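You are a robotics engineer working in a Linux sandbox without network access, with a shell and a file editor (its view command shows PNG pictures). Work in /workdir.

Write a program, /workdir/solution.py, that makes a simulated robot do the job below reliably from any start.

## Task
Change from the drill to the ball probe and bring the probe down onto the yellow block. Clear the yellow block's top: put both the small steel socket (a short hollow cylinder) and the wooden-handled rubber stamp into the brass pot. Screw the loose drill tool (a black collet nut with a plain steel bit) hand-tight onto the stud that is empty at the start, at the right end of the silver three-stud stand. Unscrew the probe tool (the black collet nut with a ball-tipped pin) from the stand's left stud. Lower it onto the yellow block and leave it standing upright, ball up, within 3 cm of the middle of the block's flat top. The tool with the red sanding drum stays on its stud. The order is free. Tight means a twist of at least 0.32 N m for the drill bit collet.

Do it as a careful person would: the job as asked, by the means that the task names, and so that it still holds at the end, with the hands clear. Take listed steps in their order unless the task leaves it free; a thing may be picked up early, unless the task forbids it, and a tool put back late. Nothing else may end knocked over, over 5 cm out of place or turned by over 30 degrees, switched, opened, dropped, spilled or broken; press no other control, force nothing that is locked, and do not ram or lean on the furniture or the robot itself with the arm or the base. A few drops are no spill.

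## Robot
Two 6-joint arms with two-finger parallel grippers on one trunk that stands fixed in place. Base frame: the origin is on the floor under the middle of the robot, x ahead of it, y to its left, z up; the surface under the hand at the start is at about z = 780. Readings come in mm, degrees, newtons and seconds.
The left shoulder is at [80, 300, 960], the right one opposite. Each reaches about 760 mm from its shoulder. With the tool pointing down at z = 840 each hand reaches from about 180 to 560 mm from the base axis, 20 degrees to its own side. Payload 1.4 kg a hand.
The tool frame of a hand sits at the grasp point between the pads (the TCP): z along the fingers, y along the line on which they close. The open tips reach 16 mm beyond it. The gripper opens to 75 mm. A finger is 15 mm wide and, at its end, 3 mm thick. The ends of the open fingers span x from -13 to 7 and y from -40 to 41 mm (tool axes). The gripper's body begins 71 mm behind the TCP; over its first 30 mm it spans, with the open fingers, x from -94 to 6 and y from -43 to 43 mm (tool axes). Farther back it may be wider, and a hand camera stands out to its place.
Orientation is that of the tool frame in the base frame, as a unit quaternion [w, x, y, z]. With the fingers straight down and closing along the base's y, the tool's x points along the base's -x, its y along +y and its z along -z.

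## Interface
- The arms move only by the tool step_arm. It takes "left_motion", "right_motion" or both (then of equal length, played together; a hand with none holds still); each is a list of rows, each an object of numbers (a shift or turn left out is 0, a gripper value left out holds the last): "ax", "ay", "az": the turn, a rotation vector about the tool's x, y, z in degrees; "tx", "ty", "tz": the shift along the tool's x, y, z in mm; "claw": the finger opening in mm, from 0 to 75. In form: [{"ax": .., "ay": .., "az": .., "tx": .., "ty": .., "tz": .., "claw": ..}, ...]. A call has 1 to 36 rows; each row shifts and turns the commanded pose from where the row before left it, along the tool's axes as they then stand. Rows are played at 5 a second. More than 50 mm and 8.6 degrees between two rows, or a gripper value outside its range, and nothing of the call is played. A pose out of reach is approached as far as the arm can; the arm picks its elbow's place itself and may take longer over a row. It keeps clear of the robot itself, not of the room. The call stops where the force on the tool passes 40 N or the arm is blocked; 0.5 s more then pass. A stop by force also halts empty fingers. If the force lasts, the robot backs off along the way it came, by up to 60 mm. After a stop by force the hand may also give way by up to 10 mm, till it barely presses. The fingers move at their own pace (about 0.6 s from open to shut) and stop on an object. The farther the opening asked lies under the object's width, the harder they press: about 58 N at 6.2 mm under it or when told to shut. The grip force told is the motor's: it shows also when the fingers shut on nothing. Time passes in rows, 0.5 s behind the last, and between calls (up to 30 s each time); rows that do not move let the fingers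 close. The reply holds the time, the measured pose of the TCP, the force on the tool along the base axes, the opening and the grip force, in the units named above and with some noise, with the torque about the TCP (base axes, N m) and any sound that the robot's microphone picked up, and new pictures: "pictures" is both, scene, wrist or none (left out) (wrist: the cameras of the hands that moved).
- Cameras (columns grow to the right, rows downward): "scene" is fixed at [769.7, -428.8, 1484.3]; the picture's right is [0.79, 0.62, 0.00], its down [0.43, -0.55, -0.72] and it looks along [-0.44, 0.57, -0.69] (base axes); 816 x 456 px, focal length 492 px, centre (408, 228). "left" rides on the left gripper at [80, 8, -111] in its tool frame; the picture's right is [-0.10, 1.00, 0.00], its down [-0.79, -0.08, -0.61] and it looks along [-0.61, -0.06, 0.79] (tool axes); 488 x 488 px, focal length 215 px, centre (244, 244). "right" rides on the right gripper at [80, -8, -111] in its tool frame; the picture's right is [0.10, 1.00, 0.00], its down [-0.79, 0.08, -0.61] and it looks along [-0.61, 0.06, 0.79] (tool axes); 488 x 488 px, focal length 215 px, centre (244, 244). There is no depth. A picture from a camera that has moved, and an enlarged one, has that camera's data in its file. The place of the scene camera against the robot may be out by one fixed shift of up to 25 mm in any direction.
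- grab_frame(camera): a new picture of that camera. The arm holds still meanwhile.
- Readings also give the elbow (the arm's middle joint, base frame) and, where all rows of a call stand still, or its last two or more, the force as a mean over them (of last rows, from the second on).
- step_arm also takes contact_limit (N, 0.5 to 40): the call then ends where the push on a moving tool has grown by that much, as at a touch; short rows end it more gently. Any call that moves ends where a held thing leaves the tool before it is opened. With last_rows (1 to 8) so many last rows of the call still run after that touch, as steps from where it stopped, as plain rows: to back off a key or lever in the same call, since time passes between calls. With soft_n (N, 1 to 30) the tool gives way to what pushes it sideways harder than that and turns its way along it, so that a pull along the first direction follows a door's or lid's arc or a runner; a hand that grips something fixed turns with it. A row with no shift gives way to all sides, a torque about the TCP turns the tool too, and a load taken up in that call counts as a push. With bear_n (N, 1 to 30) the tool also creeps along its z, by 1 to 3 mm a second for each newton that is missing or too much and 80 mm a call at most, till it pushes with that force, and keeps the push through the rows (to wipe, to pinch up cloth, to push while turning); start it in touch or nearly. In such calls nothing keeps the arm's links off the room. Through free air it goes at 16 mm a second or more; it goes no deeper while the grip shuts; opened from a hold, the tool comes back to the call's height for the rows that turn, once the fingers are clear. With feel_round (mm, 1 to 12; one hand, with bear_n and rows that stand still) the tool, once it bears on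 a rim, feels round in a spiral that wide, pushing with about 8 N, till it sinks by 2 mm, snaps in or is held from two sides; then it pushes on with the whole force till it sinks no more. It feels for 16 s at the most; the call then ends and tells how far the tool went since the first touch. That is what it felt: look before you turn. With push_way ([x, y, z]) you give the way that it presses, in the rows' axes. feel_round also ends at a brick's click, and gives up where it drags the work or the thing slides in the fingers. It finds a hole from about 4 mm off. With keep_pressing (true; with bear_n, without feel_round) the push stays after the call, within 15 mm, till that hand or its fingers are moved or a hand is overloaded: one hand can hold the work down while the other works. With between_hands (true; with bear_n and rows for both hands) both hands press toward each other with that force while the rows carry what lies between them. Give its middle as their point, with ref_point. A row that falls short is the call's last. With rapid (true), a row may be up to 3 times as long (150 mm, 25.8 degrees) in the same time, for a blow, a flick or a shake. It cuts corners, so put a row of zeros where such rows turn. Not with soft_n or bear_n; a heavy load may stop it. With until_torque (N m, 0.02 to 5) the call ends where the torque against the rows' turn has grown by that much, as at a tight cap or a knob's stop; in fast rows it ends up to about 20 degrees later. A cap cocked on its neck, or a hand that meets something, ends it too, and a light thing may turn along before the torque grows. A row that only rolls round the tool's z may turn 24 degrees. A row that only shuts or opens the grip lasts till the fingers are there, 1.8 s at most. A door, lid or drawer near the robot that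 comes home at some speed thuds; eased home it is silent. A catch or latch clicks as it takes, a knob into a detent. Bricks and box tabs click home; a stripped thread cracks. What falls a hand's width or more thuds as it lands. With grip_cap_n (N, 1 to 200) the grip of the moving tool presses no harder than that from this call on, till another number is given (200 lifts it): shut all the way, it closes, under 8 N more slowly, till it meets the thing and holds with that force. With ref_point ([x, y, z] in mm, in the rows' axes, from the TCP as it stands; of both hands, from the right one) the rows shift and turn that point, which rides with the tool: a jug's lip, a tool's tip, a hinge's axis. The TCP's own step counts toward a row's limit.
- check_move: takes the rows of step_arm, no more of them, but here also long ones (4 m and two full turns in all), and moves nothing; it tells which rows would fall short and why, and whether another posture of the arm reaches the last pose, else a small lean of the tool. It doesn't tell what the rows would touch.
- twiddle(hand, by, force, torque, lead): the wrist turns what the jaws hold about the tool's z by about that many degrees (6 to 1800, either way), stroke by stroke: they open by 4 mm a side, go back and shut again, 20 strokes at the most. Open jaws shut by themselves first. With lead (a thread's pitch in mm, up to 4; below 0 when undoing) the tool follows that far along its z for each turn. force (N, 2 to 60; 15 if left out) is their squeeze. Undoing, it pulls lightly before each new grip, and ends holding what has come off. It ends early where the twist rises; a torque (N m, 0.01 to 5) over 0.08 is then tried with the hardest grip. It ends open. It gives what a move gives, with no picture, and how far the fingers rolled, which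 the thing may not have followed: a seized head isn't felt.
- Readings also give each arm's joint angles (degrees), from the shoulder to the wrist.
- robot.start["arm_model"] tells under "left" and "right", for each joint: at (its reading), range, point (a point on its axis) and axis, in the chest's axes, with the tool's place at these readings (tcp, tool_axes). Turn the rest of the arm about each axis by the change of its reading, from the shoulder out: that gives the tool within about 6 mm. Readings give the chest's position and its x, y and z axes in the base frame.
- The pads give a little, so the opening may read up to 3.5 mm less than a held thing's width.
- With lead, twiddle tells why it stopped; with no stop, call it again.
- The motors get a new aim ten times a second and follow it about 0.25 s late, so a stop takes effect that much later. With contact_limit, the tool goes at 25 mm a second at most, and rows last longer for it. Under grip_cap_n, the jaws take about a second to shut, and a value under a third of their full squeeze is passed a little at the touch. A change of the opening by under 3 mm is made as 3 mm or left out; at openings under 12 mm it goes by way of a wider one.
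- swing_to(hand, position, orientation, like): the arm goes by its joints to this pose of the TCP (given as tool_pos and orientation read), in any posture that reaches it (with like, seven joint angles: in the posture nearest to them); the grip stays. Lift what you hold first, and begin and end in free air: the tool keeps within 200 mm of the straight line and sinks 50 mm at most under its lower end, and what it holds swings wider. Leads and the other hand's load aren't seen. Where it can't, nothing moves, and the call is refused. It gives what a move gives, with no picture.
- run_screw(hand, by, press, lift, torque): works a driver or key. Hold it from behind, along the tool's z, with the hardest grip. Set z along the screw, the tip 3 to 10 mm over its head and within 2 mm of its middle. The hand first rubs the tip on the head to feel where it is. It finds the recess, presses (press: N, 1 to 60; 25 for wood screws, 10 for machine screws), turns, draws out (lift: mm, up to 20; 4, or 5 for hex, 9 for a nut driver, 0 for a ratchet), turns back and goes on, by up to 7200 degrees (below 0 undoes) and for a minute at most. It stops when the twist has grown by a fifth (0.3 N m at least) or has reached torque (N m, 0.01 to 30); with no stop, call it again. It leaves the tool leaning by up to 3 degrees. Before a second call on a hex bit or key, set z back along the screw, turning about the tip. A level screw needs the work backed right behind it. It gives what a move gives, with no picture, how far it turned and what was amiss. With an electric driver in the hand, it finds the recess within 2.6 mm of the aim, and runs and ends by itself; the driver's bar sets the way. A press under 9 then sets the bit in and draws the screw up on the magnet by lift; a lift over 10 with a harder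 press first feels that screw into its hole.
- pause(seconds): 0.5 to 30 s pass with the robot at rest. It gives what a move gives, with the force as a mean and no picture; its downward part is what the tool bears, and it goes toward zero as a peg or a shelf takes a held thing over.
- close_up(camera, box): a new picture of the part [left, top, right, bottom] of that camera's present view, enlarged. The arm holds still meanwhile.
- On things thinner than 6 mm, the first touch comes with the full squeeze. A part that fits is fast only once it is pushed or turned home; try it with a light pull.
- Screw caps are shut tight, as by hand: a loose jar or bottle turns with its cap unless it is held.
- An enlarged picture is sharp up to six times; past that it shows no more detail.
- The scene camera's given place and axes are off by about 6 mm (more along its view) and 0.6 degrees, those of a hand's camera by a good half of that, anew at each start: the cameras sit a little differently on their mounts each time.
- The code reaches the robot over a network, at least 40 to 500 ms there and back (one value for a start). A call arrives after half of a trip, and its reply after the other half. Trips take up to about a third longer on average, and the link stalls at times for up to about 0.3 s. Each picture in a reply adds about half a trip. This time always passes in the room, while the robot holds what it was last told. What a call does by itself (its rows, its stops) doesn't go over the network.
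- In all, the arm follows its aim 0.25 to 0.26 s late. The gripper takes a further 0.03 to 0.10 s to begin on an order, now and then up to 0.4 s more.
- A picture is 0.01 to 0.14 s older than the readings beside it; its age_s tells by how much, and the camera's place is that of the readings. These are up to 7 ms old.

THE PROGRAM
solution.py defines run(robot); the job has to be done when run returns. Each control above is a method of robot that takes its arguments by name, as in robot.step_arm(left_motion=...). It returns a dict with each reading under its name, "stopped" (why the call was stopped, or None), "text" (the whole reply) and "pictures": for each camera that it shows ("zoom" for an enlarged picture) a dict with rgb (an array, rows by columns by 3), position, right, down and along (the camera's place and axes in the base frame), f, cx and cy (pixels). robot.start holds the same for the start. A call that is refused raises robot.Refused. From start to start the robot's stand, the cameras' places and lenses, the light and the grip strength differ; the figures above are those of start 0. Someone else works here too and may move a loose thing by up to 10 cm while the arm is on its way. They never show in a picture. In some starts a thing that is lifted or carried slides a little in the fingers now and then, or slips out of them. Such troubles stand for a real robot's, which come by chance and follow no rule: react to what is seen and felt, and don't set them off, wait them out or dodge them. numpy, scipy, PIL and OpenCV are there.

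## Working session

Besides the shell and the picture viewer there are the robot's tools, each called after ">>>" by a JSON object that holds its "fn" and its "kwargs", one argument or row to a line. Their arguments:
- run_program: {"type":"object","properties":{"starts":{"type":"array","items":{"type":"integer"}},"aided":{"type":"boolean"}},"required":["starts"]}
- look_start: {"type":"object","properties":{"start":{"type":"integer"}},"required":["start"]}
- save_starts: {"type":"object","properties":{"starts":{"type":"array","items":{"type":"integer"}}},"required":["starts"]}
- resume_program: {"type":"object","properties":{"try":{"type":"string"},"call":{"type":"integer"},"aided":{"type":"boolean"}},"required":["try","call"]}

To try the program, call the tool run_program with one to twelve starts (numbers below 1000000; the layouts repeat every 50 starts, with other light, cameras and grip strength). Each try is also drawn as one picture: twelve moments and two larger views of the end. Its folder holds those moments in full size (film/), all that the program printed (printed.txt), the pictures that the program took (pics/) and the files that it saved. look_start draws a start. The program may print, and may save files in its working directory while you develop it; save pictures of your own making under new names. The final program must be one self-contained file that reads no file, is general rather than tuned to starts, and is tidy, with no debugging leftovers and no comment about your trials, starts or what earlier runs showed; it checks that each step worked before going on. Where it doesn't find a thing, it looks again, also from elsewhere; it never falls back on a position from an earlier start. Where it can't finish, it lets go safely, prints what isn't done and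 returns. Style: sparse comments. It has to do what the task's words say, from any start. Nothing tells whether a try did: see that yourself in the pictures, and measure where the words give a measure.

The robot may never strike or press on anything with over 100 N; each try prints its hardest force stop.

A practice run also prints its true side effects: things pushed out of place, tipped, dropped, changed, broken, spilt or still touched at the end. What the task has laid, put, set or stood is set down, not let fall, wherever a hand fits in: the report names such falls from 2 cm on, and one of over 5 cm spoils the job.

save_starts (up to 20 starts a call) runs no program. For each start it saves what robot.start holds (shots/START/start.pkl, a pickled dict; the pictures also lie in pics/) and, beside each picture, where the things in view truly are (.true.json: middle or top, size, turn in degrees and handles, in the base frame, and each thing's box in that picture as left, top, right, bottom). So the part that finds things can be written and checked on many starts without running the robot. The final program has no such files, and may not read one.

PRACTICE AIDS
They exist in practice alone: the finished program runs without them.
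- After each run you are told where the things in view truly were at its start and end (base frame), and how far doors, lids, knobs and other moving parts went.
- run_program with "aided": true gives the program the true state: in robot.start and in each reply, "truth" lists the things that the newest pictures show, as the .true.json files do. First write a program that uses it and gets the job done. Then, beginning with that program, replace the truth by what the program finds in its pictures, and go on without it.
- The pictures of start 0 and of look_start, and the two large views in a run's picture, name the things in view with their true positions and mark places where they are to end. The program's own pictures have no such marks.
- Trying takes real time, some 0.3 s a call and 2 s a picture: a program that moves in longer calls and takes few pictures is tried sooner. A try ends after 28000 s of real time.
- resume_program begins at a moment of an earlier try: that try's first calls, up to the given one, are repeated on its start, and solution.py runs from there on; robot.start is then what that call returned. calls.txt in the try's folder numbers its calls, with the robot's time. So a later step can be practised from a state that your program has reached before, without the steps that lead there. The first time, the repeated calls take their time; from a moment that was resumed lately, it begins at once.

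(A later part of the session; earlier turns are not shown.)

>>> {"fn": "run_program", "kwargs": {
  "starts": [6,8,10,11,12,13,14,15,16,17,18,19]
}}

```text
start 6: the program ran to its end; ended at 693 s after 438 calls; force stops 0; side effects: none; picture: runs/020_start6/film.png
truly, at the start (base frame, mm): socket middle [680.0, 144.0, 852.0], turned -90.0 degrees; brass oil pot middle [700.0, -120.0, 820.0], turned -90.0 degrees; rubber stamp middle [680.0, 78.0, 872.0], turned -90.0 degrees; right collet stud middle [500.0, -5.0, 809.0], turned -90.0 degrees; left collet stud middle [500.0, 165.0, 809.0], turned -90.0 degrees; ball probe collet middle [500.0, 165.0, 853.0], turned -90.0 degrees; yellow block top top [680.0, 110.0, 835.0], turned 0.0 degrees; sanding block middle [480.0, 480.0, 795.0], turned -80.0 degrees; sanding drum collet middle [500.0, 80.0, 853.0], turned -90.0 degrees; drill bit collet middle [590.0, -110.0, 817.0], turned -90.0 degrees; small yellow block middle [678.0, 110.0, 813.0], turned 0.0 degrees; sponge middle [480.0, 630.0, 796.0]; index card middle [610.0, 640.0, 781.0], turned -95.0 degrees
truly, at the end (base frame, mm): socket middle [730.0, -113.0, 798.0], turned -128.0 degrees; brass oil pot middle [707.0, -120.0, 820.0], turned -89.0 degrees; rubber stamp middle [694.0, -124.0, 841.0], turned -133.0 degrees; right collet stud middle [500.0, -5.0, 809.0], turned -90.0 degrees; left collet stud middle [500.0, 165.0, 809.0], turned -90.0 degrees; ball probe collet middle [684.0, 110.0, 873.0], turned -43.0 degrees; yellow block top top [680.0, 110.0, 835.0], turned 0.0 degrees; sanding drum collet middle [500.0, 80.0, 853.0], turned -90.0 degrees; drill bit collet middle [500.0, -5.0, 853.0], turned -4.0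 degrees

start 8: the program ran to its end; ended at 639 s after 432 calls; force stops 0; side effects: none; picture: runs/020_start8/film.png
truly, at the start (base frame, mm): socket middle [630.0, 194.0, 852.0], turned -90.0 degrees; brass oil pot middle [650.0, -70.0, 820.0], turned -90.0 degrees; rubber stamp middle [630.0, 128.0, 872.0], turned -90.0 degrees; right collet stud middle [450.0, 45.0, 809.0], turned -90.0 degrees; left collet stud middle [450.0, 215.0, 809.0], turned -90.0 degrees; ball probe collet middle [450.0, 215.0, 853.0], turned -90.0 degrees; yellow block top top [630.0, 160.0, 835.0], turned 0.0 degrees; sanding drum collet middle [450.0, 130.0, 853.0], turned -90.0 degrees; sanding block middle [430.0, 530.0, 795.0], turned -80.0 degrees; small yellow block middle [628.0, 160.0, 813.0], turned 0.0 degrees; drill bit collet middle [540.0, -60.0, 817.0], turned -90.0 degrees; sponge middle [430.0, 680.0, 796.0]; index card middle [560.0, 690.0, 781.0], turned -95.0 degrees
truly, at the end (base frame, mm): socket middle [675.0, -66.0, 798.0], turned -147.0 degrees; brass oil pot middle [655.0, -71.0, 820.0], turned -88.0 degrees; rubber stamp middle [641.0, -75.0, 843.0], turned -133.0 degrees; right collet stud middle [450.0, 45.0, 809.0], turned -90.0 degrees; left collet stud middle [450.0, 215.0, 809.0], turned -90.0 degrees; ball probe collet middle [631.0, 161.0, 873.0], turned -19.0 degrees; yellow block top top [630.0, 160.0, 835.0], turned 0.0 degrees; sanding block middle [430.0, 530.0, 795.0], turned -80.0 degrees; sanding drum collet middle [450.0, 130.0, 853.0], turned -90.0 degrees; sponge middle [430.0, 680.0, 796.0]; drill bit collet middle [450.0, 45.0, 853.0], turned -19.0 degrees; small yellow block middle [628.0, 160.0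, 813.0], turned 0.0 degrees

start 10: the program ran to its end; ended at 589 s after 327 calls; force stops 0; side effects: none; picture: runs/020_start10/film.png
truly, at the start (base frame, mm): socket middle [580.0, 144.0, 852.0], turned -90.0 degrees; brass oil pot middle [600.0, -120.0, 820.0], turned -90.0 degrees; rubber stamp middle [580.0, 78.0, 872.0], turned -90.0 degrees; right collet stud middle [400.0, -5.0, 809.0], turned -90.0 degrees; left collet stud middle [400.0, 165.0, 809.0], turned -90.0 degrees; ball probe collet middle [400.0, 165.0, 853.0], turned -90.0 degrees; yellow block top top [580.0, 110.0, 835.0], turned 0.0 degrees; sanding block middle [380.0, 480.0, 795.0], turned -80.0 degrees; sanding drum collet middle [400.0, 80.0, 853.0], turned -90.0 degrees; drill bit collet middle [490.0, -110.0, 817.0], turned -90.0 degrees; small yellow block middle [578.0, 110.0, 813.0], turned 0.0 degrees; sponge middle [380.0, 630.0, 796.0]; index card middle [510.0, 640.0, 781.0], turned -95.0 degrees; molded cover middle [680.0, 570.0, 797.0], turned -86.0 degrees; scrap tin middle [800.0, 350.0, 818.0], turned -90.0 degrees
truly, at the end (base frame, mm): socket middle [618.0, -116.0, 798.0], turned -88.0 degrees; brass oil pot middle [609.0, -121.0, 820.0], turned -92.0 degrees; rubber stamp middle [600.0, -121.0, 850.0], turned -107.0 degrees; right collet stud middle [400.0, -5.0, 809.0], turned -90.0 degrees; left collet stud middle [400.0, 165.0, 809.0], turned -90.0 degrees; ball probe collet middle [581.0, 110.0, 873.0], turned -23.0 degrees; yellow block top top [580.0, 110.0, 835.0], turned 0.0 degrees; sanding block middle [380.0, 480.0, 795.0], turned -80.0 degrees; sanding drum collet middle [400.0, 80.0, 853.0], turned -90.0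 degrees; sponge middle [380.0, 630.0, 796.0]; index card middle [510.0, 640.0, 781.0], turned -95.0 degrees; drill bit collet middle [400.0, -5.0, 853.0], turned -14.0 degrees; small yellow block middle [578.0, 110.0, 813.0], turned 0.0 degrees

start 11: the program ran to its end; ended at 89 s after 69 calls; force stops 0; side effects: none; picture: runs/020_start11/film.png
truly, at the start (base frame, mm): socket middle [680.0, 144.0, 852.0], turned -90.0 degrees; brass oil pot middle [700.0, -120.0, 820.0], turned -90.0 degrees; rubber stamp middle [680.0, 78.0, 872.0], turned -90.0 degrees; right collet stud middle [500.0, -5.0, 809.0], turned -90.0 degrees; left collet stud middle [500.0, 165.0, 809.0], turned -90.0 degrees; ball probe collet middle [500.0, 165.0, 853.0], turned -90.0 degrees; yellow block top top [680.0, 110.0, 835.0], turned 0.0 degrees; sanding block middle [480.0, 480.0, 795.0], turned -80.0 degrees; sanding drum collet middle [500.0, 80.0, 853.0], turned -90.0 degrees; drill bit collet middle [590.0, -110.0, 817.0], turned -90.0 degrees; small yellow block middle [678.0, 110.0, 813.0], turned 0.0 degrees; sponge middle [480.0, 630.0, 796.0]; index card middle [610.0, 640.0, 781.0], turned -95.0 degrees
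truly, at the end (base frame, mm): socket middle [680.0, 144.0, 852.0], turned -90.0 degrees; brass oil pot middle [700.0, -120.0, 820.0], turned -90.0 degrees; rubber stamp middle [680.0, 78.0, 872.0], turned -90.0 degrees; right collet stud middle [500.0, -5.0, 809.0], turned -90.0 degrees; left collet stud middle [500.0, 165.0, 809.0], turned -90.0 degrees; ball probe collet middle [500.0, 165.0, 853.0], turned -90.0 degrees; yellow block top top [680.0, 110.0, 835.0], turned 0.0 degrees; sanding drum collet middle [500.0, 80.0, 853.0], turned -90.0 degrees; drill bit collet middle [590.0, -110.0, 817.0], turned -90.0 degrees; sanding block middle [480.0, 480.0, 795.0], turned -80.0 degrees; sponge middle [480.0, 630.0, 796.0]; small yellow block middle [678.0, 110.0, 813.0], turned 0.0 degrees
^^^^^^^
  File "/workdir/dev/core.py", line 1034, in search
    pose, share = self.spot(thing, view, near, reach)
                  ~~~~~~~~~^^^^^^^^^^^^^^^^^^^^^^^^^^
  File "/workdir/dev/core.py", line 920, in spot
    places = plane @ np.pad(grid(plane.inv @ near, reach, step), ((0, 0), (0, 1)))
                                 ^^^^^^^^^
AttributeError: 'NoneType' object has no attribute 'inv'

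start 12: the program ran to its end; ended at 883 s after 432 calls; force stops 0; side effects: none; picture: runs/020_start12/film.png
truly, at the start (base frame, mm): socket middle [630.0, 94.0, 852.0], turned -90.0 degrees; brass oil pot middle [650.0, -170.0, 820.0], turned -90.0 degrees; rubber stamp middle [630.0, 28.0, 872.0], turned -90.0 degrees; right collet stud middle [450.0, -55.0, 809.0], turned -90.0 degrees; left collet stud middle [450.0, 115.0, 809.0], turned -90.0 degrees; ball probe collet middle [450.0, 115.0, 853.0], turned -90.0 degrees; yellow block top top [630.0, 60.0, 835.0], turned 0.0 degrees; sanding block middle [430.0, 430.0, 795.0], turned -80.0 degrees; drill bit collet middle [540.0, -160.0, 817.0], turned -90.0 degrees; sanding drum collet middle [450.0, 30.0, 853.0], turned -90.0 degrees; sponge middle [430.0, 580.0, 796.0]; small yellow block middle [628.0, 60.0, 813.0], turned 0.0 degrees; index card middle [560.0, 590.0, 781.0], turned -95.0 degrees
truly, at the end (base frame, mm): socket middle [573.0, -48.0, 836.0], turned -163.0 degrees; brass oil pot middle [659.0, -169.0, 820.0], turned -89.0 degrees; rubber stamp middle [657.0, -169.0, 844.0], turned -107.0 degrees; right collet stud middle [450.0, -55.0, 809.0], turned -90.0 degrees; left collet stud middle [450.0, 115.0, 809.0], turned -90.0 degrees; ball probe collet middle [636.0, 58.0, 873.0], turned -70.0 degrees; yellow block top top [630.0, 60.0, 835.0], turned 0.0 degrees; drill bit collet middle [450.0, -55.0, 853.0], turned -12.0 degrees; sanding drum collet middle [450.0, 30.0, 853.0], turned -90.0 degrees
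Not done: put the socket into the pot (the socket cannot be passed to the right hand).

start 13: the program ran to its end; ended at 827 s after 428 calls; force stops 0; side effects: none; picture: runs/020_start13/film.png
truly, at the start (base frame, mm): socket middle [630.0, 194.0, 852.0], turned -90.0 degrees; brass oil pot middle [650.0, -70.0, 820.0], turned -90.0 degrees; rubber stamp middle [630.0, 128.0, 872.0], turned -90.0 degrees; right collet stud middle [450.0, 45.0, 809.0], turned -90.0 degrees; left collet stud middle [450.0, 215.0, 809.0], turned -90.0 degrees; ball probe collet middle [450.0, 215.0, 853.0], turned -90.0 degrees; yellow block top top [630.0, 160.0, 835.0], turned 0.0 degrees; sanding drum collet middle [450.0, 130.0, 853.0], turned -90.0 degrees; sanding block middle [430.0, 530.0, 795.0], turned -80.0 degrees; small yellow block middle [628.0, 160.0, 813.0], turned 0.0 degrees; drill bit collet middle [540.0, -60.0, 817.0], turned -90.0 degrees; sponge middle [430.0, 680.0, 796.0]; index card middle [560.0, 690.0, 781.0], turned -95.0 degrees
truly, at the end (base frame, mm): socket middle [680.0, -61.0, 798.0], turned -158.0 degrees; brass oil pot middle [658.0, -69.0, 820.0], turned -89.0 degrees; rubber stamp middle [645.0, -74.0, 842.0], turned -104.0 degrees; right collet stud middle [450.0, 45.0, 809.0], turned -90.0 degrees; left collet stud middle [450.0, 215.0, 809.0], turned -90.0 degrees; ball probe collet middle [625.0, 157.0, 873.0], turned -27.0 degrees; yellow block top top [630.0, 160.0, 835.0], turned 0.0 degrees; sanding block middle [430.0, 530.0, 795.0], turned -80.0 degrees; sanding drum collet middle [450.0, 130.0, 853.0], turned -90.0 degrees; drill bit collet middle [450.0, 45.0, 853.0], turned -16.0 degrees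; sponge middle [430.0, 680.0, 796.0]; small yellow block middle [628.0, 160.0, 813.0], turned 0.0 degrees

start 14: the program ran to its end; ended at 585 s after 368 calls; force stops 0; side effects: none; picture: runs/020_start14/film.png
truly, at the start (base frame, mm): socket middle [630.0, 144.0, 852.0], turned -90.0 degrees; brass oil pot middle [650.0, -120.0, 820.0], turned -90.0 degrees; rubber stamp middle [630.0, 78.0, 872.0], turned -90.0 degrees; right collet stud middle [450.0, -5.0, 809.0], turned -90.0 degrees; left collet stud middle [450.0, 165.0, 809.0], turned -90.0 degrees; ball probe collet middle [450.0, 165.0, 853.0], turned -90.0 degrees; yellow block top top [630.0, 110.0, 835.0], turned 0.0 degrees; sanding block middle [430.0, 480.0, 795.0], turned -80.0 degrees; sanding drum collet middle [450.0, 80.0, 853.0], turned -90.0 degrees; drill bit collet middle [540.0, -110.0, 817.0], turned -90.0 degrees; small yellow block middle [628.0, 110.0, 813.0], turned 0.0 degrees; sponge middle [430.0, 630.0, 796.0]; index card middle [560.0, 640.0, 781.0], turned -95.0 degrees; molded cover middle [730.0, 570.0, 797.0], turned -86.0 degrees; plastic offcut middle [825.0, 350.0, 786.0], turned -90.0 degrees
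truly, at the end (base frame, mm): socket middle [669.0, -119.0, 798.0], turned -105.0 degrees; brass oil pot middle [654.0, -123.0, 820.0], turned -89.0 degrees; rubber stamp middle [640.0, -125.0, 846.0], turned -109.0 degrees; right collet stud middle [450.0, -5.0, 809.0], turned -90.0 degrees; left collet stud middle [450.0, 165.0, 809.0], turned -90.0 degrees; ball probe collet middle [636.0, 110.0, 873.0], turned -74.0 degrees; yellow block top top [630.0, 110.0, 835.0], turned 0.0 degrees; sanding block middle [430.0, 480.0, 795.0], turned -80.0 degrees; sponge middle [430.0, 630.0, 796.0]; sanding drum collet middle [450.0, 80.0, 853.0], turned -90.0 degrees; drill bit collet middle [450.0, -5.0, 853.0], turned -13.0 degrees; index card middle [560.0, 640.0, 781.0], turned -95.0 degrees

start 15: the program ran to its end; ended at 729 s after 366 calls; force stops 0; side effects: none; picture: runs/020_start15/film.png
truly, at the start (base frame, mm): socket middle [580.0, 144.0, 852.0], turned -90.0 degrees; brass oil pot middle [600.0, -120.0, 820.0], turned -90.0 degrees; rubber stamp middle [580.0, 78.0, 872.0], turned -90.0 degrees; right collet stud middle [400.0, -5.0, 809.0], turned -90.0 degrees; left collet stud middle [400.0, 165.0, 809.0], turned -90.0 degrees; ball probe collet middle [400.0, 165.0, 853.0], turned -90.0 degrees; yellow block top top [580.0, 110.0, 835.0], turned 0.0 degrees; sanding block middle [380.0, 480.0, 795.0], turned -80.0 degrees; sanding drum collet middle [400.0, 80.0, 853.0], turned -90.0 degrees; drill bit collet middle [490.0, -110.0, 817.0], turned -90.0 degrees; small yellow block middle [578.0, 110.0, 813.0], turned 0.0 degrees; sponge middle [380.0, 630.0, 796.0]; index card middle [510.0, 640.0, 781.0],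 turned -95.0 degrees; molded cover middle [680.0, 570.0, 797.0], turned -86.0 degrees; scrap tin middle [800.0, 350.0, 818.0], turned -90.0 degrees
truly, at the end (base frame, mm): socket middle [602.0, -134.0, 792.0], turned 32.0 degrees; brass oil pot middle [609.0, -119.0, 820.0], turned -90.0 degrees; rubber stamp middle [608.0, -120.0, 844.0], turned -108.0 degrees; right collet stud middle [400.0, -5.0, 809.0], turned -90.0 degrees; left collet stud middle [400.0, 165.0, 809.0], turned -90.0 degrees; ball probe collet middle [580.0, 107.0, 873.0], turned -136.0 degrees; yellow block top top [580.0, 110.0, 835.0], turned 0.0 degrees; sanding block middle [380.0, 480.0, 795.0], turned -80.0 degrees; sanding drum collet middle [400.0, 80.0, 853.0], turned -90.0 degrees; sponge middle [380.0, 630.0, 796.0]; drill bit collet middle [400.0, -5.0, 853.0], turned -15.0 degrees; small yellow block middle [578.0, 110.0, 813.0], turned 0.0 degrees
Not done: put the socket into the pot (the socket cannot be passed to the right hand).

start 16: the program ran to its end; ended at 725 s after 448 calls; force stops 0; side effects: none; picture: runs/020_start16/film.png
truly, at the start (base frame, mm): socket middle [680.0, 144.0, 852.0], turned -90.0 degrees; brass oil pot middle [700.0, -120.0, 820.0], turned -90.0 degrees; rubber stamp middle [680.0, 78.0, 872.0], turned -90.0 degrees; right collet stud middle [500.0, -5.0, 809.0], turned -90.0 degrees; ball probe collet middle [500.0, 165.0, 853.0], turned -90.0 degrees; yellow block top top [680.0, 110.0, 835.0], turned 0.0 degrees; sanding block middle [480.0, 480.0, 795.0], turned -80.0 degrees; sanding drum collet middle [500.0, 80.0, 853.0], turned -90.0 degrees; drill bit collet middle [590.0, -110.0, 817.0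], turned -90.0 degrees; small yellow block middle [678.0, 110.0, 813.0], turned 0.0 degrees; index card middle [610.0, 640.0, 781.0], turned -95.0 degrees
truly, at the end (base frame, mm): socket middle [730.0, -111.0, 798.0], turned -125.0 degrees; brass oil pot middle [706.0, -118.0, 820.0], turned -89.0 degrees; rubber stamp middle [694.0, -122.0, 841.0], turned -135.0 degrees; right collet stud middle [500.0, -5.0, 809.0], turned -90.0 degrees; left collet stud middle [500.0, 165.0, 809.0], turned -90.0 degrees; ball probe collet middle [680.0, 105.0, 872.0], turned -22.0 degrees; yellow block top top [680.0, 110.0, 835.0], turned 0.0 degrees; sanding drum collet middle [500.0, 80.0, 853.0], turned -90.0 degrees; drill bit collet middle [500.0, -5.0, 853.0], turned -12.0 degrees

start 17: the program ran to its end; ended at 598 s after 341 calls; force stops 0; side effects: none; picture: runs/020_start17/film.png
truly, at the start (base frame, mm): socket middle [630.0, 94.0, 852.0], turned -90.0 degrees; brass oil pot middle [650.0, -170.0, 820.0], turned -90.0 degrees; rubber stamp middle [630.0, 28.0, 872.0], turned -90.0 degrees; right collet stud middle [450.0, -55.0, 809.0], turned -90.0 degrees; left collet stud middle [450.0, 115.0, 809.0], turned -90.0 degrees; ball probe collet middle [450.0, 115.0, 853.0], turned -90.0 degrees; yellow block top top [630.0, 60.0, 835.0], turned 0.0 degrees; sanding block middle [430.0, 430.0, 795.0], turned -80.0 degrees; drill bit collet middle [540.0, -160.0, 817.0], turned -90.0 degrees; sanding drum collet middle [450.0, 30.0, 853.0], turned -90.0 degrees; sponge middle [430.0, 580.0, 796.0]; small yellow block middle [628.0, 60.0, 813.0], turned 0.0 degrees; index card middle [560.0, 590.0, 781.0], turned -95.0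 degrees; molded cover middle [730.0, 520.0, 797.0], turned -86.0 degrees; marker pen middle [400.0, 730.0, 789.0], turned -85.0 degrees
truly, at the end (base frame, mm): socket middle [673.0, -167.0, 798.0], turned -111.0 degrees; brass oil pot middle [657.0, -173.0, 820.0], turned -89.0 degrees; rubber stamp middle [644.0, -178.0, 845.0], turned -109.0 degrees; right collet stud middle [450.0, -55.0, 809.0], turned -90.0 degrees; left collet stud middle [450.0, 115.0, 809.0], turned -90.0 degrees; ball probe collet middle [636.0, 60.0, 873.0], turned -28.0 degrees; yellow block top top [630.0, 60.0, 835.0], turned 0.0 degrees; sanding block middle [430.0, 430.0, 795.0], turned -80.0 degrees; sponge middle [430.0, 580.0, 796.0]; drill bit collet middle [450.0, -55.0, 853.0], turned -18.0 degrees; sanding drum collet middle [450.0, 30.0, 853.0], turned -90.0 degrees; index card middle [560.0, 590.0, 781.0], turned -95.0 degrees; marker pen middle [400.0, 730.0, 789.0], turned -85.0 degrees

start 18: the program ran to its end; ended at 773 s after 457 calls; force stops 0; side effects: none; picture: runs/020_start18/film.png
truly, at the start (base frame, mm): socket middle [630.0, 194.0, 852.0], turned -90.0 degrees; brass oil pot middle [650.0, -70.0, 820.0], turned -90.0 degrees; rubber stamp middle [630.0, 128.0, 872.0], turned -90.0 degrees; right collet stud middle [450.0, 45.0, 809.0], turned -90.0 degrees; left collet stud middle [450.0, 215.0, 809.0], turned -90.0 degrees; ball probe collet middle [450.0, 215.0, 853.0], turned -90.0 degrees; yellow block top top [630.0, 160.0, 835.0], turned 0.0 degrees; sanding drum collet middle [450.0, 130.0, 853.0], turned -90.0 degrees; sanding block middle [430.0, 530.0, 795.0], turned -80.0 degrees; small yellow block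 middle [628.0, 160.0, 813.0], turned 0.0 degrees; drill bit collet middle [540.0, -60.0, 817.0], turned -90.0 degrees; index card middle [560.0, 690.0, 781.0], turned -95.0 degrees
truly, at the end (base frame, mm): socket middle [672.0, -62.0, 798.0], turned -136.0 degrees; brass oil pot middle [652.0, -72.0, 820.0], turned -86.0 degrees; rubber stamp middle [639.0, -76.0, 842.0], turned -134.0 degrees; right collet stud middle [450.0, 45.0, 809.0], turned -90.0 degrees; left collet stud middle [450.0, 215.0, 809.0], turned -90.0 degrees; ball probe collet middle [631.0, 160.0, 873.0], turned -17.0 degrees; yellow block top top [630.0, 160.0, 835.0], turned 0.0 degrees; sanding drum collet middle [450.0, 130.0, 853.0], turned -90.0 degrees; drill bit collet middle [450.0, 45.0, 853.0], turned -20.0 degrees; small yellow block middle [628.0, 160.0, 813.0], turned 0.0 degrees

start 19: the program ran to its end; ended at 603 s after 345 calls; force stops 0; side effects: none; picture: runs/020_start19/film.png
truly, at the start (base frame, mm): socket middle [630.0, 144.0, 852.0], turned -90.0 degrees; brass oil pot middle [650.0, -120.0, 820.0], turned -90.0 degrees; rubber stamp middle [630.0, 78.0, 872.0], turned -90.0 degrees; right collet stud middle [450.0, -5.0, 809.0], turned -90.0 degrees; left collet stud middle [450.0, 165.0, 809.0], turned -90.0 degrees; ball probe collet middle [450.0, 165.0, 853.0], turned -90.0 degrees; yellow block top top [630.0, 110.0, 835.0], turned 0.0 degrees; sanding block middle [430.0, 480.0, 795.0], turned -80.0 degrees; sanding drum collet middle [450.0, 80.0, 853.0], turned -90.0 degrees; drill bit collet middle [540.0, -110.0, 817.0], turned -90.0 degrees; small yellow block middle [628.0, 110.0, 813.0], turned 0.0 degrees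; sponge middle [430.0, 630.0, 796.0]; index card middle [560.0, 640.0, 781.0], turned -95.0 degrees; molded cover middle [730.0, 570.0, 797.0], turned -86.0 degrees; plastic offcut middle [825.0, 350.0, 786.0], turned -90.0 degrees
truly, at the end (base frame, mm): socket middle [650.0, -107.0, 793.0], turned -89.0 degrees; brass oil pot middle [661.0, -120.0, 820.0], turned -91.0 degrees; rubber stamp middle [659.0, -120.0, 845.0], turned -107.0 degrees; right collet stud middle [450.0, -5.0, 809.0], turned -90.0 degrees; left collet stud middle [450.0, 165.0, 809.0], turned -90.0 degrees; ball probe collet middle [636.0, 108.0, 873.0], turned -36.0 degrees; yellow block top top [630.0, 110.0, 835.0], turned 0.0 degrees; sanding block middle [430.0, 480.0, 795.0], turned -80.0 degrees; sanding drum collet middle [450.0, 80.0, 853.0], turned -90.0 degrees; sponge middle [430.0, 630.0, 796.0]; drill bit collet middle [450.0, -5.0, 853.0], turned -13.0 degrees; index card middle [560.0, 640.0, 781.0], turned -95.0 degrees; small yellow block middle [628.0, 110.0, 813.0], turned 0.0 degrees
```

```bash
cd /workdir/runs; for r in 020_start*; do echo "== $r"; grep -E "^X!|Error|heard|STOP" $r/log.txt | grep -v "torque" | sed -E 's/F=\[[^]]*\] M=\[[^]]*\]//; s/; the commanded pose.*heard/ heard/' | cut -c1-190 | head -14; done
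```

```text
== 020_start10
X! pick: the socket was not where it had been
X! put_in_pot: the socket was not where it had been
== 020_start11
X! take_stock: the stand was not found
X! take_stock: the stand was not found
X! take_stock: the right arm does not reach [ 289. -301. 1046.]
X! take_stock: the right arm does not reach [ 289. -302. 1046.]
X! take_stock: the right arm does not reach [ 289. -302. 1046.]
AttributeError: 'NoneType' object has no attribute 'inv'
== 020_start12
X! set_down: the socket was not where it had been
X! pass_over: the socket was not where it had been
X! put_in_pot: the socket was not where it had been
X! pick: the socket was not where it had been
X! put_in_pot: the socket was not where it had been
X! pass_over: the socket cannot be passed to the right hand
X! put_in_pot: the socket cannot be passed to the right hand
X! pass_over: the socket cannot be passed to the right hand
X! put_in_pot: the socket cannot be passed to the right hand
X! pass_over: the socket cannot be passed to the right hand
X! put_in_pot: the socket cannot be passed to the right hand
X! pass_over: the socket cannot be passed to the right hand
X! put_in_pot: the socket cannot be passed to the right hand
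== 020_start13
== 020_start14
X! pick: the socket was not where it had been
X! put_in_pot: the socket was not where it had been
== 020_start15
#175 t=315.0 step_arm r n=11   p=[613.4, -112.6, 923.3]  w=0.0 g=38.3 STOP stopped in row 11 (right hand): the held thing left the tool; the commanded pose is now the measured one stopped in
X! put_in_pot: the socket slipped out of the fingers
X! pass_over: the socket cannot be passed to the right hand
X! put_in_pot: the socket cannot be passed to the right hand
X! pass_over: the socket cannot be passed to the right hand
X! put_in_pot: the socket cannot be passed to the right hand
X! pass_over: the socket cannot be passed to the right hand
X! put_in_pot: the socket cannot be passed to the right hand
X! pass_over: the socket cannot be passed to the right hand
X! put_in_pot: the socket cannot be passed to the right hand
== 020_start16
== 020_start17
== 020_start18
== 020_start19
X! pick: the socket was not where it had been
X! pass_over: the socket was not where it had been
X! put_in_pot: the socket was not where it had been
== 020_start6
X! put_in_pot: the right arm has no free way to [ 693. -130.  951.]
== 020_start8
```

```bash
cd /workdir/runs; f(){ sed -E 's/M=\[[^]]*\]//' | cut -c1-210; }; n=$(grep -n "left the tool" 020_start15/log.txt | head -1 | cut -d: -f1); sed -n "$((n-10)),$((n+22))p" 020_start15/log.txt | f; echo; echo ==== 11; head -50 020_start11/log.txt | f
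```

```text
#169 t=305.6 step_arm r n=1   p=[514.8, 35.0, 873.7] F=[-7.8, -6.4, 0.2]  w=40.0 g=0.1
#170 close_up {'camera': 'right', 'box': [204, 172, 285, 253]}
   detect[36] socket [513.3  38.1 829.5] [  4.    0.5 -13.8] share 0.91 0.2s
#171 t=307.4 step_arm r n=2   p=[514.2, 35.1, 866.1] F=[-1.2, -2.3, 1.1]  w=40.0 g=0.0
#172 t=309.0 step_arm r n=2 [0.0]  p=[514.4, 35.2, 865.7] F=[-0.3, -1.8, 2.0]  w=16.2 g=50.4
#173 t=310.6 step_arm r n=4   p=[513.6, 34.5, 880.8] F=[-7.5, -6.8, -2.9]  w=16.2 g=50.1
#174 close_up {'camera': 'right', 'box': [203, 181, 287, 265]}
   fit[37] socket [ 6.5 -0.1 31.8] [  66.1 -141.2  -15.1] moved [-0.7  0.8  0.9 -0.2  1.2  0.1] share 0.93
X> socket_release
X< socket_release [ 8.5  5.2 48.3] tilt 32 low 10 0.5s
#175 t=315.0 step_arm r n=11   p=[613.4, -112.6, 923.3] F=[-0.3, 0.7, -0.8]  w=0.0 g=38.3 STOP stopped in row 11 (right hand): the held thing left the tool; the commanded pose is now the measured one stopped in
X! put_in_pot: the socket slipped out of the fingers
X> back_off
#176 t=316.4 step_arm r n=2 [18.0]  p=[613.3, -112.4, 923.2] F=[-1.6, 0.2, 0.5]  w=18.0 g=0.1
#177 t=317.9 step_arm r n=3   p=[604.8, -115.1, 947.5] F=[9.4, 3.3, 0.3]  w=18.0 g=0.1
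X> put_in_pot socket
X> search brass pot
X> search socket
#178 close_up {'camera': 'right', 'box': [72, 0, 426, 354]}
   detect[38] socket [600.3  20.7 824.8] [4.5 0.8 0. ] share 0.20 0.3s
   detect[39] socket [581.2 -53.4 780.1] [-0.4 -0.5 -0. ] share 0.36 0.4s
#179 t=320.6 step_arm r n=3   p=[536.7, -125.7, 968.7] F=[-0.5, -1.3, -1.1]  w=18.0 g=0.0
#180 close_up {'camera': 'right', 'box': [85, 9, 388, 312]}
   detect[40] socket [571.2   4.9 824.1] [4.1 0.5 0. ] share 0.32 0.3s
   detect[41] socket [ 766.2 -210.5  779.9] [-0.1  0.1  0. ] share 0.39 0.4s
#181 t=323.8 step_arm r n=6   p=[541.2, -78.3, 969.1] F=[-6.3, -3.8, -2.4]  w=18.0 g=0.2
#182 close_up {'camera': 'right', 'box': [82, 6, 388, 312]}
   detect[42] socket [569.3 -11.3 822.5] [4.4 0.7 0. ] share 0.25 0.3s
   detect[43] socket [ 795.1 -196.3  780. ] [0. 0. 0.] share 0.36 0.4s
#183 t=328.9 step_arm r n=14   p=[293.6, -364.9, 981.0] F=[5.9, 0.1, 2.7]  w=18.0 g=0.1
#184 t=332.4 step_arm l n=14   p=[462.4, -6.7, 1006.7] F=[-8.3, 7.1, -4.4]  w=31.9 g=0.1
#185 close_up {'camera': 'left', 'box': [78, 0, 422, 344]}
#186 t=333.9 pause r n=0  {'seconds': 0.5} p=[293.3, -364.9, 980.7] F=[3.0, 0.2, 1.3]  w=18.0 g=0.0

==== 11
X> take_stock
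#1 close_up {'camera': 'left', 'box': [107, 115, 382, 390]}
   fingers [-1.5 -2.5  1.9] 0.94
#2 t=1.9 step_arm l n=3   p=[359.8, 299.3, 944.2] F=[0.7, 0.4, -0.7]  w=75.0 g=0.0
#3 t=4.8 step_arm l n=10   p=[425.6, 39.1, 996.6] F=[-7.6, 4.4, -4.7]  w=75.0 g=0.0
#4 grab_frame {'camera': 'left'}
   detect[1] stand [501.7  62.3 782.2] [-3.2 -1.6  1.9] share 0.61 2.0s
#5 t=8.9 step_arm l n=4   p=[443.2, 99.2, 950.8] F=[4.9, -3.1, 1.6]  w=75.0 g=0.0
#6 close_up {'camera': 'left', 'box': [91, 1, 413, 323]}
   detect[2] stand [491.5  84.6 780.2] [-0.6  0.2  1. ] share 0.78 0.6s
#7 t=11.6 step_arm l n=4   p=[501.9, 114.2, 987.7] F=[-7.5, 2.7, -2.2]  w=75.0 g=0.1
#8 grab_frame {'camera': 'left'}
   detect[3] stand [492.7  87.5 778.7] [ 0.  -0.3  0.5] share 0.70 0.6s
#9 close_up {'camera': 'left', 'box': [124, 40, 397, 313]}
#10 t=16.1 step_arm l n=11   p=[305.8, 358.0, 982.2] F=[6.2, -0.1, 2.9]  w=75.0 g=0.1
#11 close_up {'camera': 'right', 'box': [106, 115, 379, 388]}
   fingers [-3.   4.  -3.2] 0.75
#12 t=17.9 step_arm r n=3   p=[356.8, -300.4, 945.9] F=[3.7, -0.1, -0.6]  w=75.0 g=0.1
#13 close_up {'camera': 'right', 'box': [106, 115, 379, 388]}
   fingers [-2.9  4.  -3.8] 0.70
#14 close_up {'camera': 'right', 'box': [106, 115, 379, 388]}
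   fingers [-2.9  4.  -3.8] 0.70
#15 close_up {'camera': 'right', 'box': [106, 115, 379, 388]}
   fingers [-2.9  4.  -3.8] 0.72
#16 close_up {'camera': 'right', 'box': [106, 115, 379, 388]}
   fingers [-2.9  4.  -3.7] 0.69
X! take_stock: the stand was not found
X> back_off
X> take_stock
#17 close_up {'camera': 'left', 'box': [105, 118, 376, 388]}
   fingers [ 0.1 -0.1 -0.3] 0.93
#18 t=21.9 step_arm l n=3   p=[261.8, 358.6, 1043.5] F=[-0.5, -1.9, -3.5]  w=75.0 g=0.1
#19 t=24.8 step_arm l n=11   p=[421.7, 103.9, 1031.6] F=[-4.8, 2.9, -3.0]  w=75.0 g=0.2
#20 grab_frame {'camera': 'left'}
   detect[4] stand [495.   86.6 779.2] [-0.2 -3.5 -0. ] share 0.59 0.5s
#21 t=27.5 step_arm l n=4   p=[444.3, 102.0, 950.4] F=[5.2, -1.7, 1.7]  w=75.0 g=0.1
#22 close_up {'camera': 'left', 'box': [89, 0, 412, 323]}
   detect[5] stand [488.5  86.4 780.4] [-0.1  0.4  0.1] share 0.76 0.6s
#23 t=30.2 step_arm l n=4   p=[501.5, 113.1, 984.1] F=[-6.3, 2.2, -2.2]  w=75.0 g=0.1
#24 grab_frame {'camera': 'left'}
   detect[6] stand [489.5  88.1 779.4] [0.1 0.2 0.5] share 0.70 0.5s
#25 close_up {'camera': 'left', 'box': [123, 41, 398, 316]}
#26 t=34.7 step_arm l n=11   p=[308.2, 361.1, 984.4] F=[6.4, 0.0, 1.6]  w=75.0 g=0.1
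#27 close_up {'camera': 'right', 'box': [106, 115, 379, 388]}
   fingers [-2.9  4.  -3.8] 0.76
#28 t=36.6 step_arm r n=3   p=[314.6, -301.0, 1004.8] F=[-3.4, 0.7, -4.0]  w=75.0 g=0.0
#29 close_up {'camera': 'right', 'box': [106, 115, 379, 388]}
   fingers [-3.1  4.  -3.2] 0.77
#30 close_up {'camera': 'right', 'box': [106, 115, 379, 388]}
   fingers [-3.1  4.  -3.2] 0.77
```

```bash
cd /workdir/runs; ls 020_start11/pics | head -30 | tr '\n' ' '; cat ../dev/mont.py; ls 020_start15/fit03* | tr '\n' ' '; ls 020_start15/pics | sed -n 30,60p | tr '\n' ' '
```

```text
000_left.json 000_left.png 000_right.json 000_right.png 000_scene.json 000_scene.png 001_zoom.json 001_zoom.png 004_left.json 004_left.png 007_zoom.json 007_zoom.png 009_left.json 009_left.png 010_zoom.json 010_zoom.png 013_zoom.json 013_zoom.png 015_zoom.json 015_zoom.png 016_zoom.json 016_zoom.png 017_zoom.json 017_zoom.png 018_zoom.json 018_zoom.png 019_zoom.json 019_zoom.png 023_left.json 023_left.png import sys
from PIL import Image, ImageDraw
def mont(files,out,cols=4,w=None):
    ims=[Image.open(f).convert('RGB') for f in files]
    if w: ims=[i.resize((w,int(i.height*w/i.width)),Image.LANCZOS) for i in ims]
    W=max(i.width for i in ims);H=max(i.height for i in ims)
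    cols=min(cols,len(ims))
    M=Image.new('RGB',(W*cols,H*((len(ims)+cols-1)//cols)))
    for k,(i,f) in enumerate(zip(ims,files)):
        ImageDraw.Draw(i).text((3,3),f.split('/')[-1][:-4],fill=(0,255,255))
        M.paste(i,((k%cols)*W,(k//cols)*H))
    M.save(out,quality=90)
if __name__=='__main__':
    mont(sys.argv[3:],'/workdir/pics/v.jpg',int(sys.argv[1]),int(sys.argv[2]) or None)
020_start15/fit030_socket.jpg 020_start15/fit031_socketfit.jpg 020_start15/fit032_socketfit.jpg 020_start15/fit033_socket.jpg 020_start15/fit034_socket.jpg 020_start15/fit035_socket.jpg 020_start15/fit036_socket.jpg 020_start15/fit037_socketfit.jpg 020_start15/fit038_socket.jpg 020_start15/fit039_socket.jpg 029_zoom.png 033_zoom.json 033_zoom.png 037_right.json 037_right.png 039_zoom.json 039_zoom.png 042_right.json 042_right.png 043_zoom.json 043_zoom.png 048_zoom.json 048_zoom.png 051_zoom.json 051_zoom.png 056_zoom.json 056_zoom.png 060_zoom.json 060_zoom.png 061_zoom.json 061_zoom.png 068_zoom.json 068_zoom.png 156_zoom.json 156_zoom.png 160_zoom.json 160_zoom.png 162_zoom.json 162_zoom.png 164_zoom.json 164_zoom.png 
```

```bash
cd /workdir/dev; R=../runs; /usr/bin/env python3 mont.py 3 488 $R/020_start11/pics/001_zoom.png $R/020_start11/pics/013_zoom.png $R/020_start11/pics/015_zoom.png $R/020_start15/fit037_socketfit.jpg $R/020_start15/fit038_socket.jpg $R/020_start15/fit040_socket.jpg
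```

```text
(no output)
```

View /workdir/pics/v.jpg

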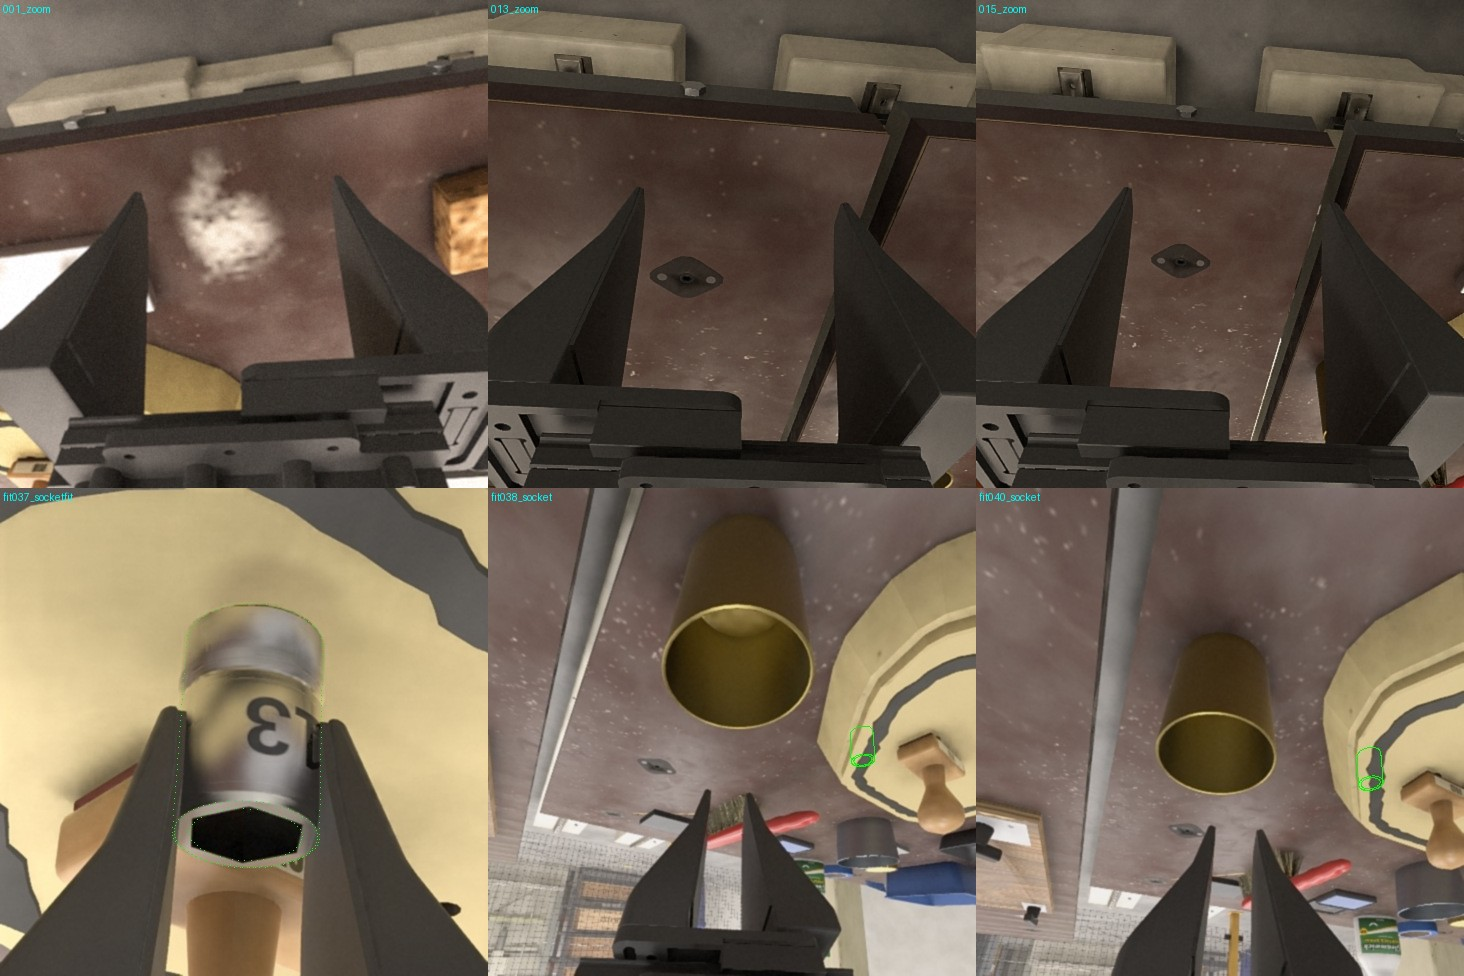

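```bash
cd /workdir/runs; f(){ sed -E 's/M=\[[^]]*\]//; s/step_arm //' | cut -c1-150; }; n=$(grep -n "X> set_down" 020_start12/log.txt | head -1 | cut -d: -f1); sed -n "$((n-6)),$((n+62))p" 020_start12/log.txt | f; for s in 10 14 19; do echo == $s; grep -E "socket" 020_start$s/log.txt | grep -v "fit\[" | f; done
```

```text
#174 t=332.4 pause r n=0  {'seconds': 0.5} p=[286.8, -361.8, 982.7] F=[1.8, -0.8, 0.5]  w=59.4 g=0.0
#175 close_up {'camera': 'left', 'box': [195, 172, 287, 264]}
#176 t=334.4 pause r n=0  {'seconds': 0.5} p=[286.7, -361.8, 982.7] F=[1.8, -0.2, 1.1]  w=59.4 g=0.1
#177 close_up {'camera': 'left', 'box': [196, 172, 287, 263]}
#178 t=336.3 pause r n=0  {'seconds': 0.5} p=[286.7, -361.8, 982.7] F=[2.3, -0.9, 0.6]  w=59.4 g=0.0
   fit[41] socket [16.5  0.1 27.1] [ -24.1 -137.9    8.7] moved [ 1.8 -0.1 -0.3  0.  -0.  -0. ] share 0.88
X> set_down
#179 t=341.1 l n=17   p=[570.4, -16.7, 885.1] F=[0.3, 0.4, 2.5]  w=15.8 g=60.3
#180 close_up {'camera': 'left', 'box': [195, 170, 287, 263]}
#181 t=343.1 pause r n=0  {'seconds': 0.5} p=[287.0, -361.8, 982.7] F=[2.2, -0.2, 0.2]  w=59.4 g=0.1
#182 close_up {'camera': 'left', 'box': [195, 170, 288, 263]}
#183 t=345.1 pause r n=0  {'seconds': 0.5} p=[287.0, -361.8, 982.6] F=[1.2, -1.0, 0.0]  w=59.4 g=0.1
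#184 close_up {'camera': 'left', 'box': [195, 170, 288, 263]}
#185 t=347.0 pause r n=0  {'seconds': 0.5} p=[287.0, -361.8, 982.6] F=[1.0, 0.3, 0.5]  w=59.4 g=0.2
   fit[42] socket [17.5  0.1 26.6] [ -25.  -141.5    7.1] moved [ 1.  -0.1 -0.6  0.6 -3.9 -0.4] share 0.31
   detect[43] socket [19.7 -0.4 39.5] [ -26.3 -148.1    5.4] share 0.83 0.3s
#186 t=348.6 l n=1   p=[567.0, -13.7, 879.5] F=[5.6, -3.0, -1.5]  w=15.8 g=59.8
#187 t=349.7 l n=1   p=[567.5, -13.8, 879.2] F=[12.8, -6.8, -0.3]  w=15.8 g=59.8
#188 t=350.8 l n=1   p=[566.3, -13.5, 875.4] F=[3.6, -1.8, -0.9]  w=15.8 g=60.6
#189 t=352.0 l n=1   p=[567.5, -14.3, 874.3] F=[12.5, -5.7, 2.0]  w=15.8 g=59.7
#190 t=353.1 l n=1   p=[568.8, -14.7, 873.9] F=[8.9, -4.6, 1.9]  w=15.8 g=59.5
#191 t=354.1 l n=1   p=[570.4, -16.0, 873.5] F=[6.0, -2.6, 0.9]  w=15.8 g=60.1
#192 t=355.3 l n=1   p=[571.6, -16.3, 873.2] F=[6.4, -3.3, 2.3]  w=15.8 g=59.7
#193 t=356.5 l n=1   p=[572.6, -17.3, 873.0] F=[4.9, -2.8, 1.9]  w=15.8 g=60.0
X< feel [ 6.5 21.5]
#194 t=357.8 l n=2   p=[568.0, -14.5, 878.8] F=[-8.2, 5.2, -2.4]  w=15.8 g=60.2
X> release 16 35.0
#195 t=359.7 l n=2 [31.8]  p=[568.1, -14.0, 878.8] F=[0.4, -0.4, -0.4]  w=31.7 g=0.0
#196 t=361.1 l n=3   p=[570.1, -15.5, 916.9] F=[-12.1, 6.9, -2.0]  w=31.7 g=0.1
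#197 close_up {'camera': 'left', 'box': [188, 109, 275, 196]}
#198 t=363.0 pause r n=0  {'seconds': 0.5} p=[286.7, -361.8, 982.6] F=[1.5, -0.4, 0.6]  w=59.4 g=0.0
#199 close_up {'camera': 'left', 'box': [188, 109, 276, 197]}
#200 t=364.9 pause r n=0  {'seconds': 0.5} p=[286.6, -361.8, 982.6] F=[1.0, 0.0, -0.4]  w=59.4 g=0.1
#201 close_up {'camera': 'left', 'box': [188, 109, 276, 197]}
#202 t=366.9 pause r n=0  {'seconds': 0.5} p=[286.6, -361.8, 982.6] F=[1.1, 0.1, 0.7]  w=59.4 g=0.0
   detect[44] socket [569.5 -36.2 831.9] [ -3.4  -6.3 -36.2] share 0.36 0.2s
X! set_down: the socket was not where it had been
X! pass_over: the socket was not where it had been
X! put_in_pot: the socket was not where it had been
X> back_off
#203 t=369.5 l n=2 [49.7]  p=[570.6, -14.7, 916.9] F=[-1.1, 1.2, 0.3]  w=49.7 g=0.1
#204 t=371.1 l n=3   p=[564.3, -12.2, 935.2] F=[2.0, -0.9, -1.2]  w=49.7 g=0.0
X> put_in_pot socket
X> search brass pot
X> search socket
#205 t=375.5 l n=17   p=[293.1, 359.7, 982.7] F=[3.6, 1.4, 2.5]  w=49.7 g=0.0
#206 t=379.0 r n=13   p=[488.0, -57.1, 958.5] F=[-1.1, -2.0, -1.5]  w=59.4 g=0.1
#207 close_up {'camera': 'right', 'box': [86, 13, 389, 317]}
   detect[45] socket [705.5 108.3 835.5] [ 4.3  0.7 -0. ] share 0.43 0.4s
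   detect[46] socket share 0.00 0.3s
#208 t=382.7 r n=5   p=[486.3, -9.1, 961.7] F=[2.1, 1.0, 0.7]  w=59.4 g=0.0
#209 close_up {'camera': 'right', 'box': [81, 4, 389, 313]}
   detect[47] socket [662.8  58.4 832.3] [4.4 0.6 0. ] share 0.41 0.3s
   detect[48] socket [503.4 -69.7 779.9] [ 0.4 -0.2 -0. ] share 0.22 0.3s
#210 t=388.1 r n=15   p=[289.8, -361.1, 983.0] F=[4.7, 0.1, 3.0]  w=59.4 g=0.1
#211 t=391.4 l n=12   p=[427.2, 61.5, 1030.4] F=[-5.8, 3.9, -3.0]  w=49.7 g=0.1
#212 close_up {'camera': 'left', 'box': [77, 0, 421, 344]}
   detect[49] socket [562.  -41.8 825.9] [4.4 0.6 0. ] share 0.30 0.3s
   detect[50] socket share 0.00 0.6s
#213 t=396.6 l n=12   p=[292.6, 359.0, 980.3] F=[4.6, 1.1, 1.4]  w=49.7 g=0.1
#214 grab_frame {'camera': 'scene'}
   detect[51] stand [470.   19.5 772.7] [-1.9 -0.9 -0.3] share 0.84 0.3s
   detect[52] socket [574.5 -42.3 826. ] [4.3 0.6 0. ] share 0.55 0.2s
   detect[53] socket [ 904.4 -121.3  780. ] [ 0.1 -0.   0. ] share 0.47 0.9s
X> pick socket 25 55
#215 t=403.8 r n=16 [39.8]  p=[568.5, -46.4, 896.3] F=[-13.0, -5.6, -1.9]  w=40.3 g=0.2
#216 close_up {'camera': 'right', 'box': [180, 114, 300, 234]}
   detect[54] socket [562.3 -52.2 820.7] [4.4 0.5 0. ] share 0.37 0.3s
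X! pick: the socket was not where it had been
== 10
   detect[11] socket [581.5 152.5 835.6] [ 4.3  0.8 -0. ] share 0.65 0.4s
   detect[12] socket [445.  171.1 780. ] [ 0. -0.  0.] share 0.22 0.3s
   detect[13] socket [580.  151.2 835.5] [ 4.1  0.6 -0. ] share 0.78 0.3s
   detect[14] socket [718.8 108.5 780.1] [ 0. -0. -0.] share 0.41 0.3s
X> put_in_pot socket
X> search socket
X> pass_over socket 20 55
X> pick socket 25 25
   detect[29] socket [577.6 148.1 842. ] [ 4.4 -0.1  0. ] share 0.83 0.4s
   detect[30] socket [577.6 147.8 843. ] [ 4.9 -0.3  0. ] share 0.85 0.3s
   detect[33] socket [518.4  34.  834.3] [  4.2   0.2 -14.3] share 0.88 0.3s
X> pick socket 20 55
   detect[34] socket [534.6   7.8 836.9] [  4.    0.3 -14.3] share 0.26 0.3s
X! pick: the socket was not where it had been
X! put_in_pot: the socket was not where it had been
X> put_in_pot socket
X> search socket
   detect[35] socket [576.7  25.2 826.8] [ 4.1  0.9 -0. ] share 0.78 0.3s
   detect[36] socket [580.4 -33.3 780. ] [ 0.1 -0.   0. ] share 0.30 0.3s
X> pick socket 20 55
   detect[37] socket [575.2  22.8 831. ] [4.2 0.1 0. ] share 0.87 0.4s
   detect[38] socket [574.9  22.6 830.1] [4.4 0.3 0. ] share 0.76 0.2s
X> socket_release
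X< socket_release [10.2  3.2 48.8] tilt 32 low 10 0.6s
X> socket_release
X< socket_release [10.3  3.2 48.8] tilt 32 low 16 0.4s
X> socket_release
X< socket_release [10.3  3.2 48.8] tilt 32 low 15 0.5s
== 14
   detect[11] socket [635.  144.2 833.6] [ 4.9 -0.2  0. ] share 0.69 0.3s
   detect[12] socket [765.7  81.  780. ] [-0.  0.  0.] share 0.14 0.2s
   detect[13] socket [637.9 146.6 833.9] [ 5.  -0.2  0. ] share 0.72 0.3s
   detect[14] socket [496.5 102.3 780. ] [ 0.1 -0.  -0. ] share 0.33 0.2s
X> put_in_pot socket
X> search socket
X> pass_over socket 25 55
X> pick socket 35 35
   detect[29] socket [632.3 141.  839.5] [ 4.9 -0.  -0. ] share 0.80 0.5s
   detect[30] socket [632.  140.1 839.9] [ 4.7 -0.  -0. ] share 0.86 0.3s
   detect[33] socket [575.9  23.4 831.6] [  4.3   1.3 -37.4] share 0.89 0.2s
X> pick socket 25 55
   detect[34] socket [604.4  16.3 831.4] [  3.8   1.6 -37.4] share 0.86 0.4s
X! pick: the socket was not where it had been
X! put_in_pot: the socket was not where it had been
X> put_in_pot socket
X> search socket
X> pick socket 25 55
   detect[35] socket [606.4  14.6 831.5] [  3.8   1.7 -37.4] share 0.88 0.3s
   detect[36] socket [608.9  16.4 830.7] [  4.1   1.5 -37.4] share 0.89 0.3s
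X> socket_release
X< socket_release [ 8.8  0.4 55.5] tilt 38 low 20 1.0s
X> socket_release
X< socket_release [ 7.4  2.  56.4] tilt 38 low 23 1.1s
X> socket_release
X< socket_release [ 7.4  2.  56.4] tilt 38 low 24 1.1s
== 19
   detect[11] socket [630.7 143.2 835.3] [4.8 0.4 0. ] share 0.60 0.3s
   detect[12] socket share 0.00 0.2s
   detect[13] socket [630.9 142.9 835.5] [4.7 0.3 0. ] share 0.69 0.3s
   detect[14] socket [758.   56.5 780. ] [-0.  0. -0.] share 0.34 0.2s
X> put_in_pot socket
X> search socket
X> pass_over socket 30 55
X> pick socket 35 35
   detect[29] socket [643.4 116.  839.9] [ 4.6  0.7 -0. ] share 0.22 0.4s
X! pick: the socket was not where it had been
X! pass_over: the socket was not where it had been
X! put_in_pot: the socket was not where it had been
X> put_in_pot socket
X> search socket
   detect[30] socket [578.2 108.6 833.5] [3.5 0.  0. ] share 0.65 0.4s
   detect[31] socket [797.  111.3 780. ] [-0.  0.  0.] share 0.46 0.5s
X> pick socket 30 55
   detect[32] socket [574.2 107.8 837.1] [4.4 0.2 0. ] share 0.85 0.5s
   detect[33] socket [576.6 113.1 836.8] [ 3.5  0.8 -0. ] share 0.75 0.3s
X> socket_release
X< socket_release [14.4  0.6 53.5] tilt 41 low 19 1.0s
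X> socket_release
X< socket_release [14.4  4.5 53.4] tilt 41 low 20 0.7s
X> socket_release
X< socket_release [14.4  4.5 53.4] tilt 41 low 21 0.8s
```

```bash
cd /workdir/dev; R=../runs/020_start12; python3 mont.py 3 460 $R/fit041* $R/fit042* $R/fit043* $R/fit044* $R/fit054* $R/fit055*
```

```text
(no output)
```

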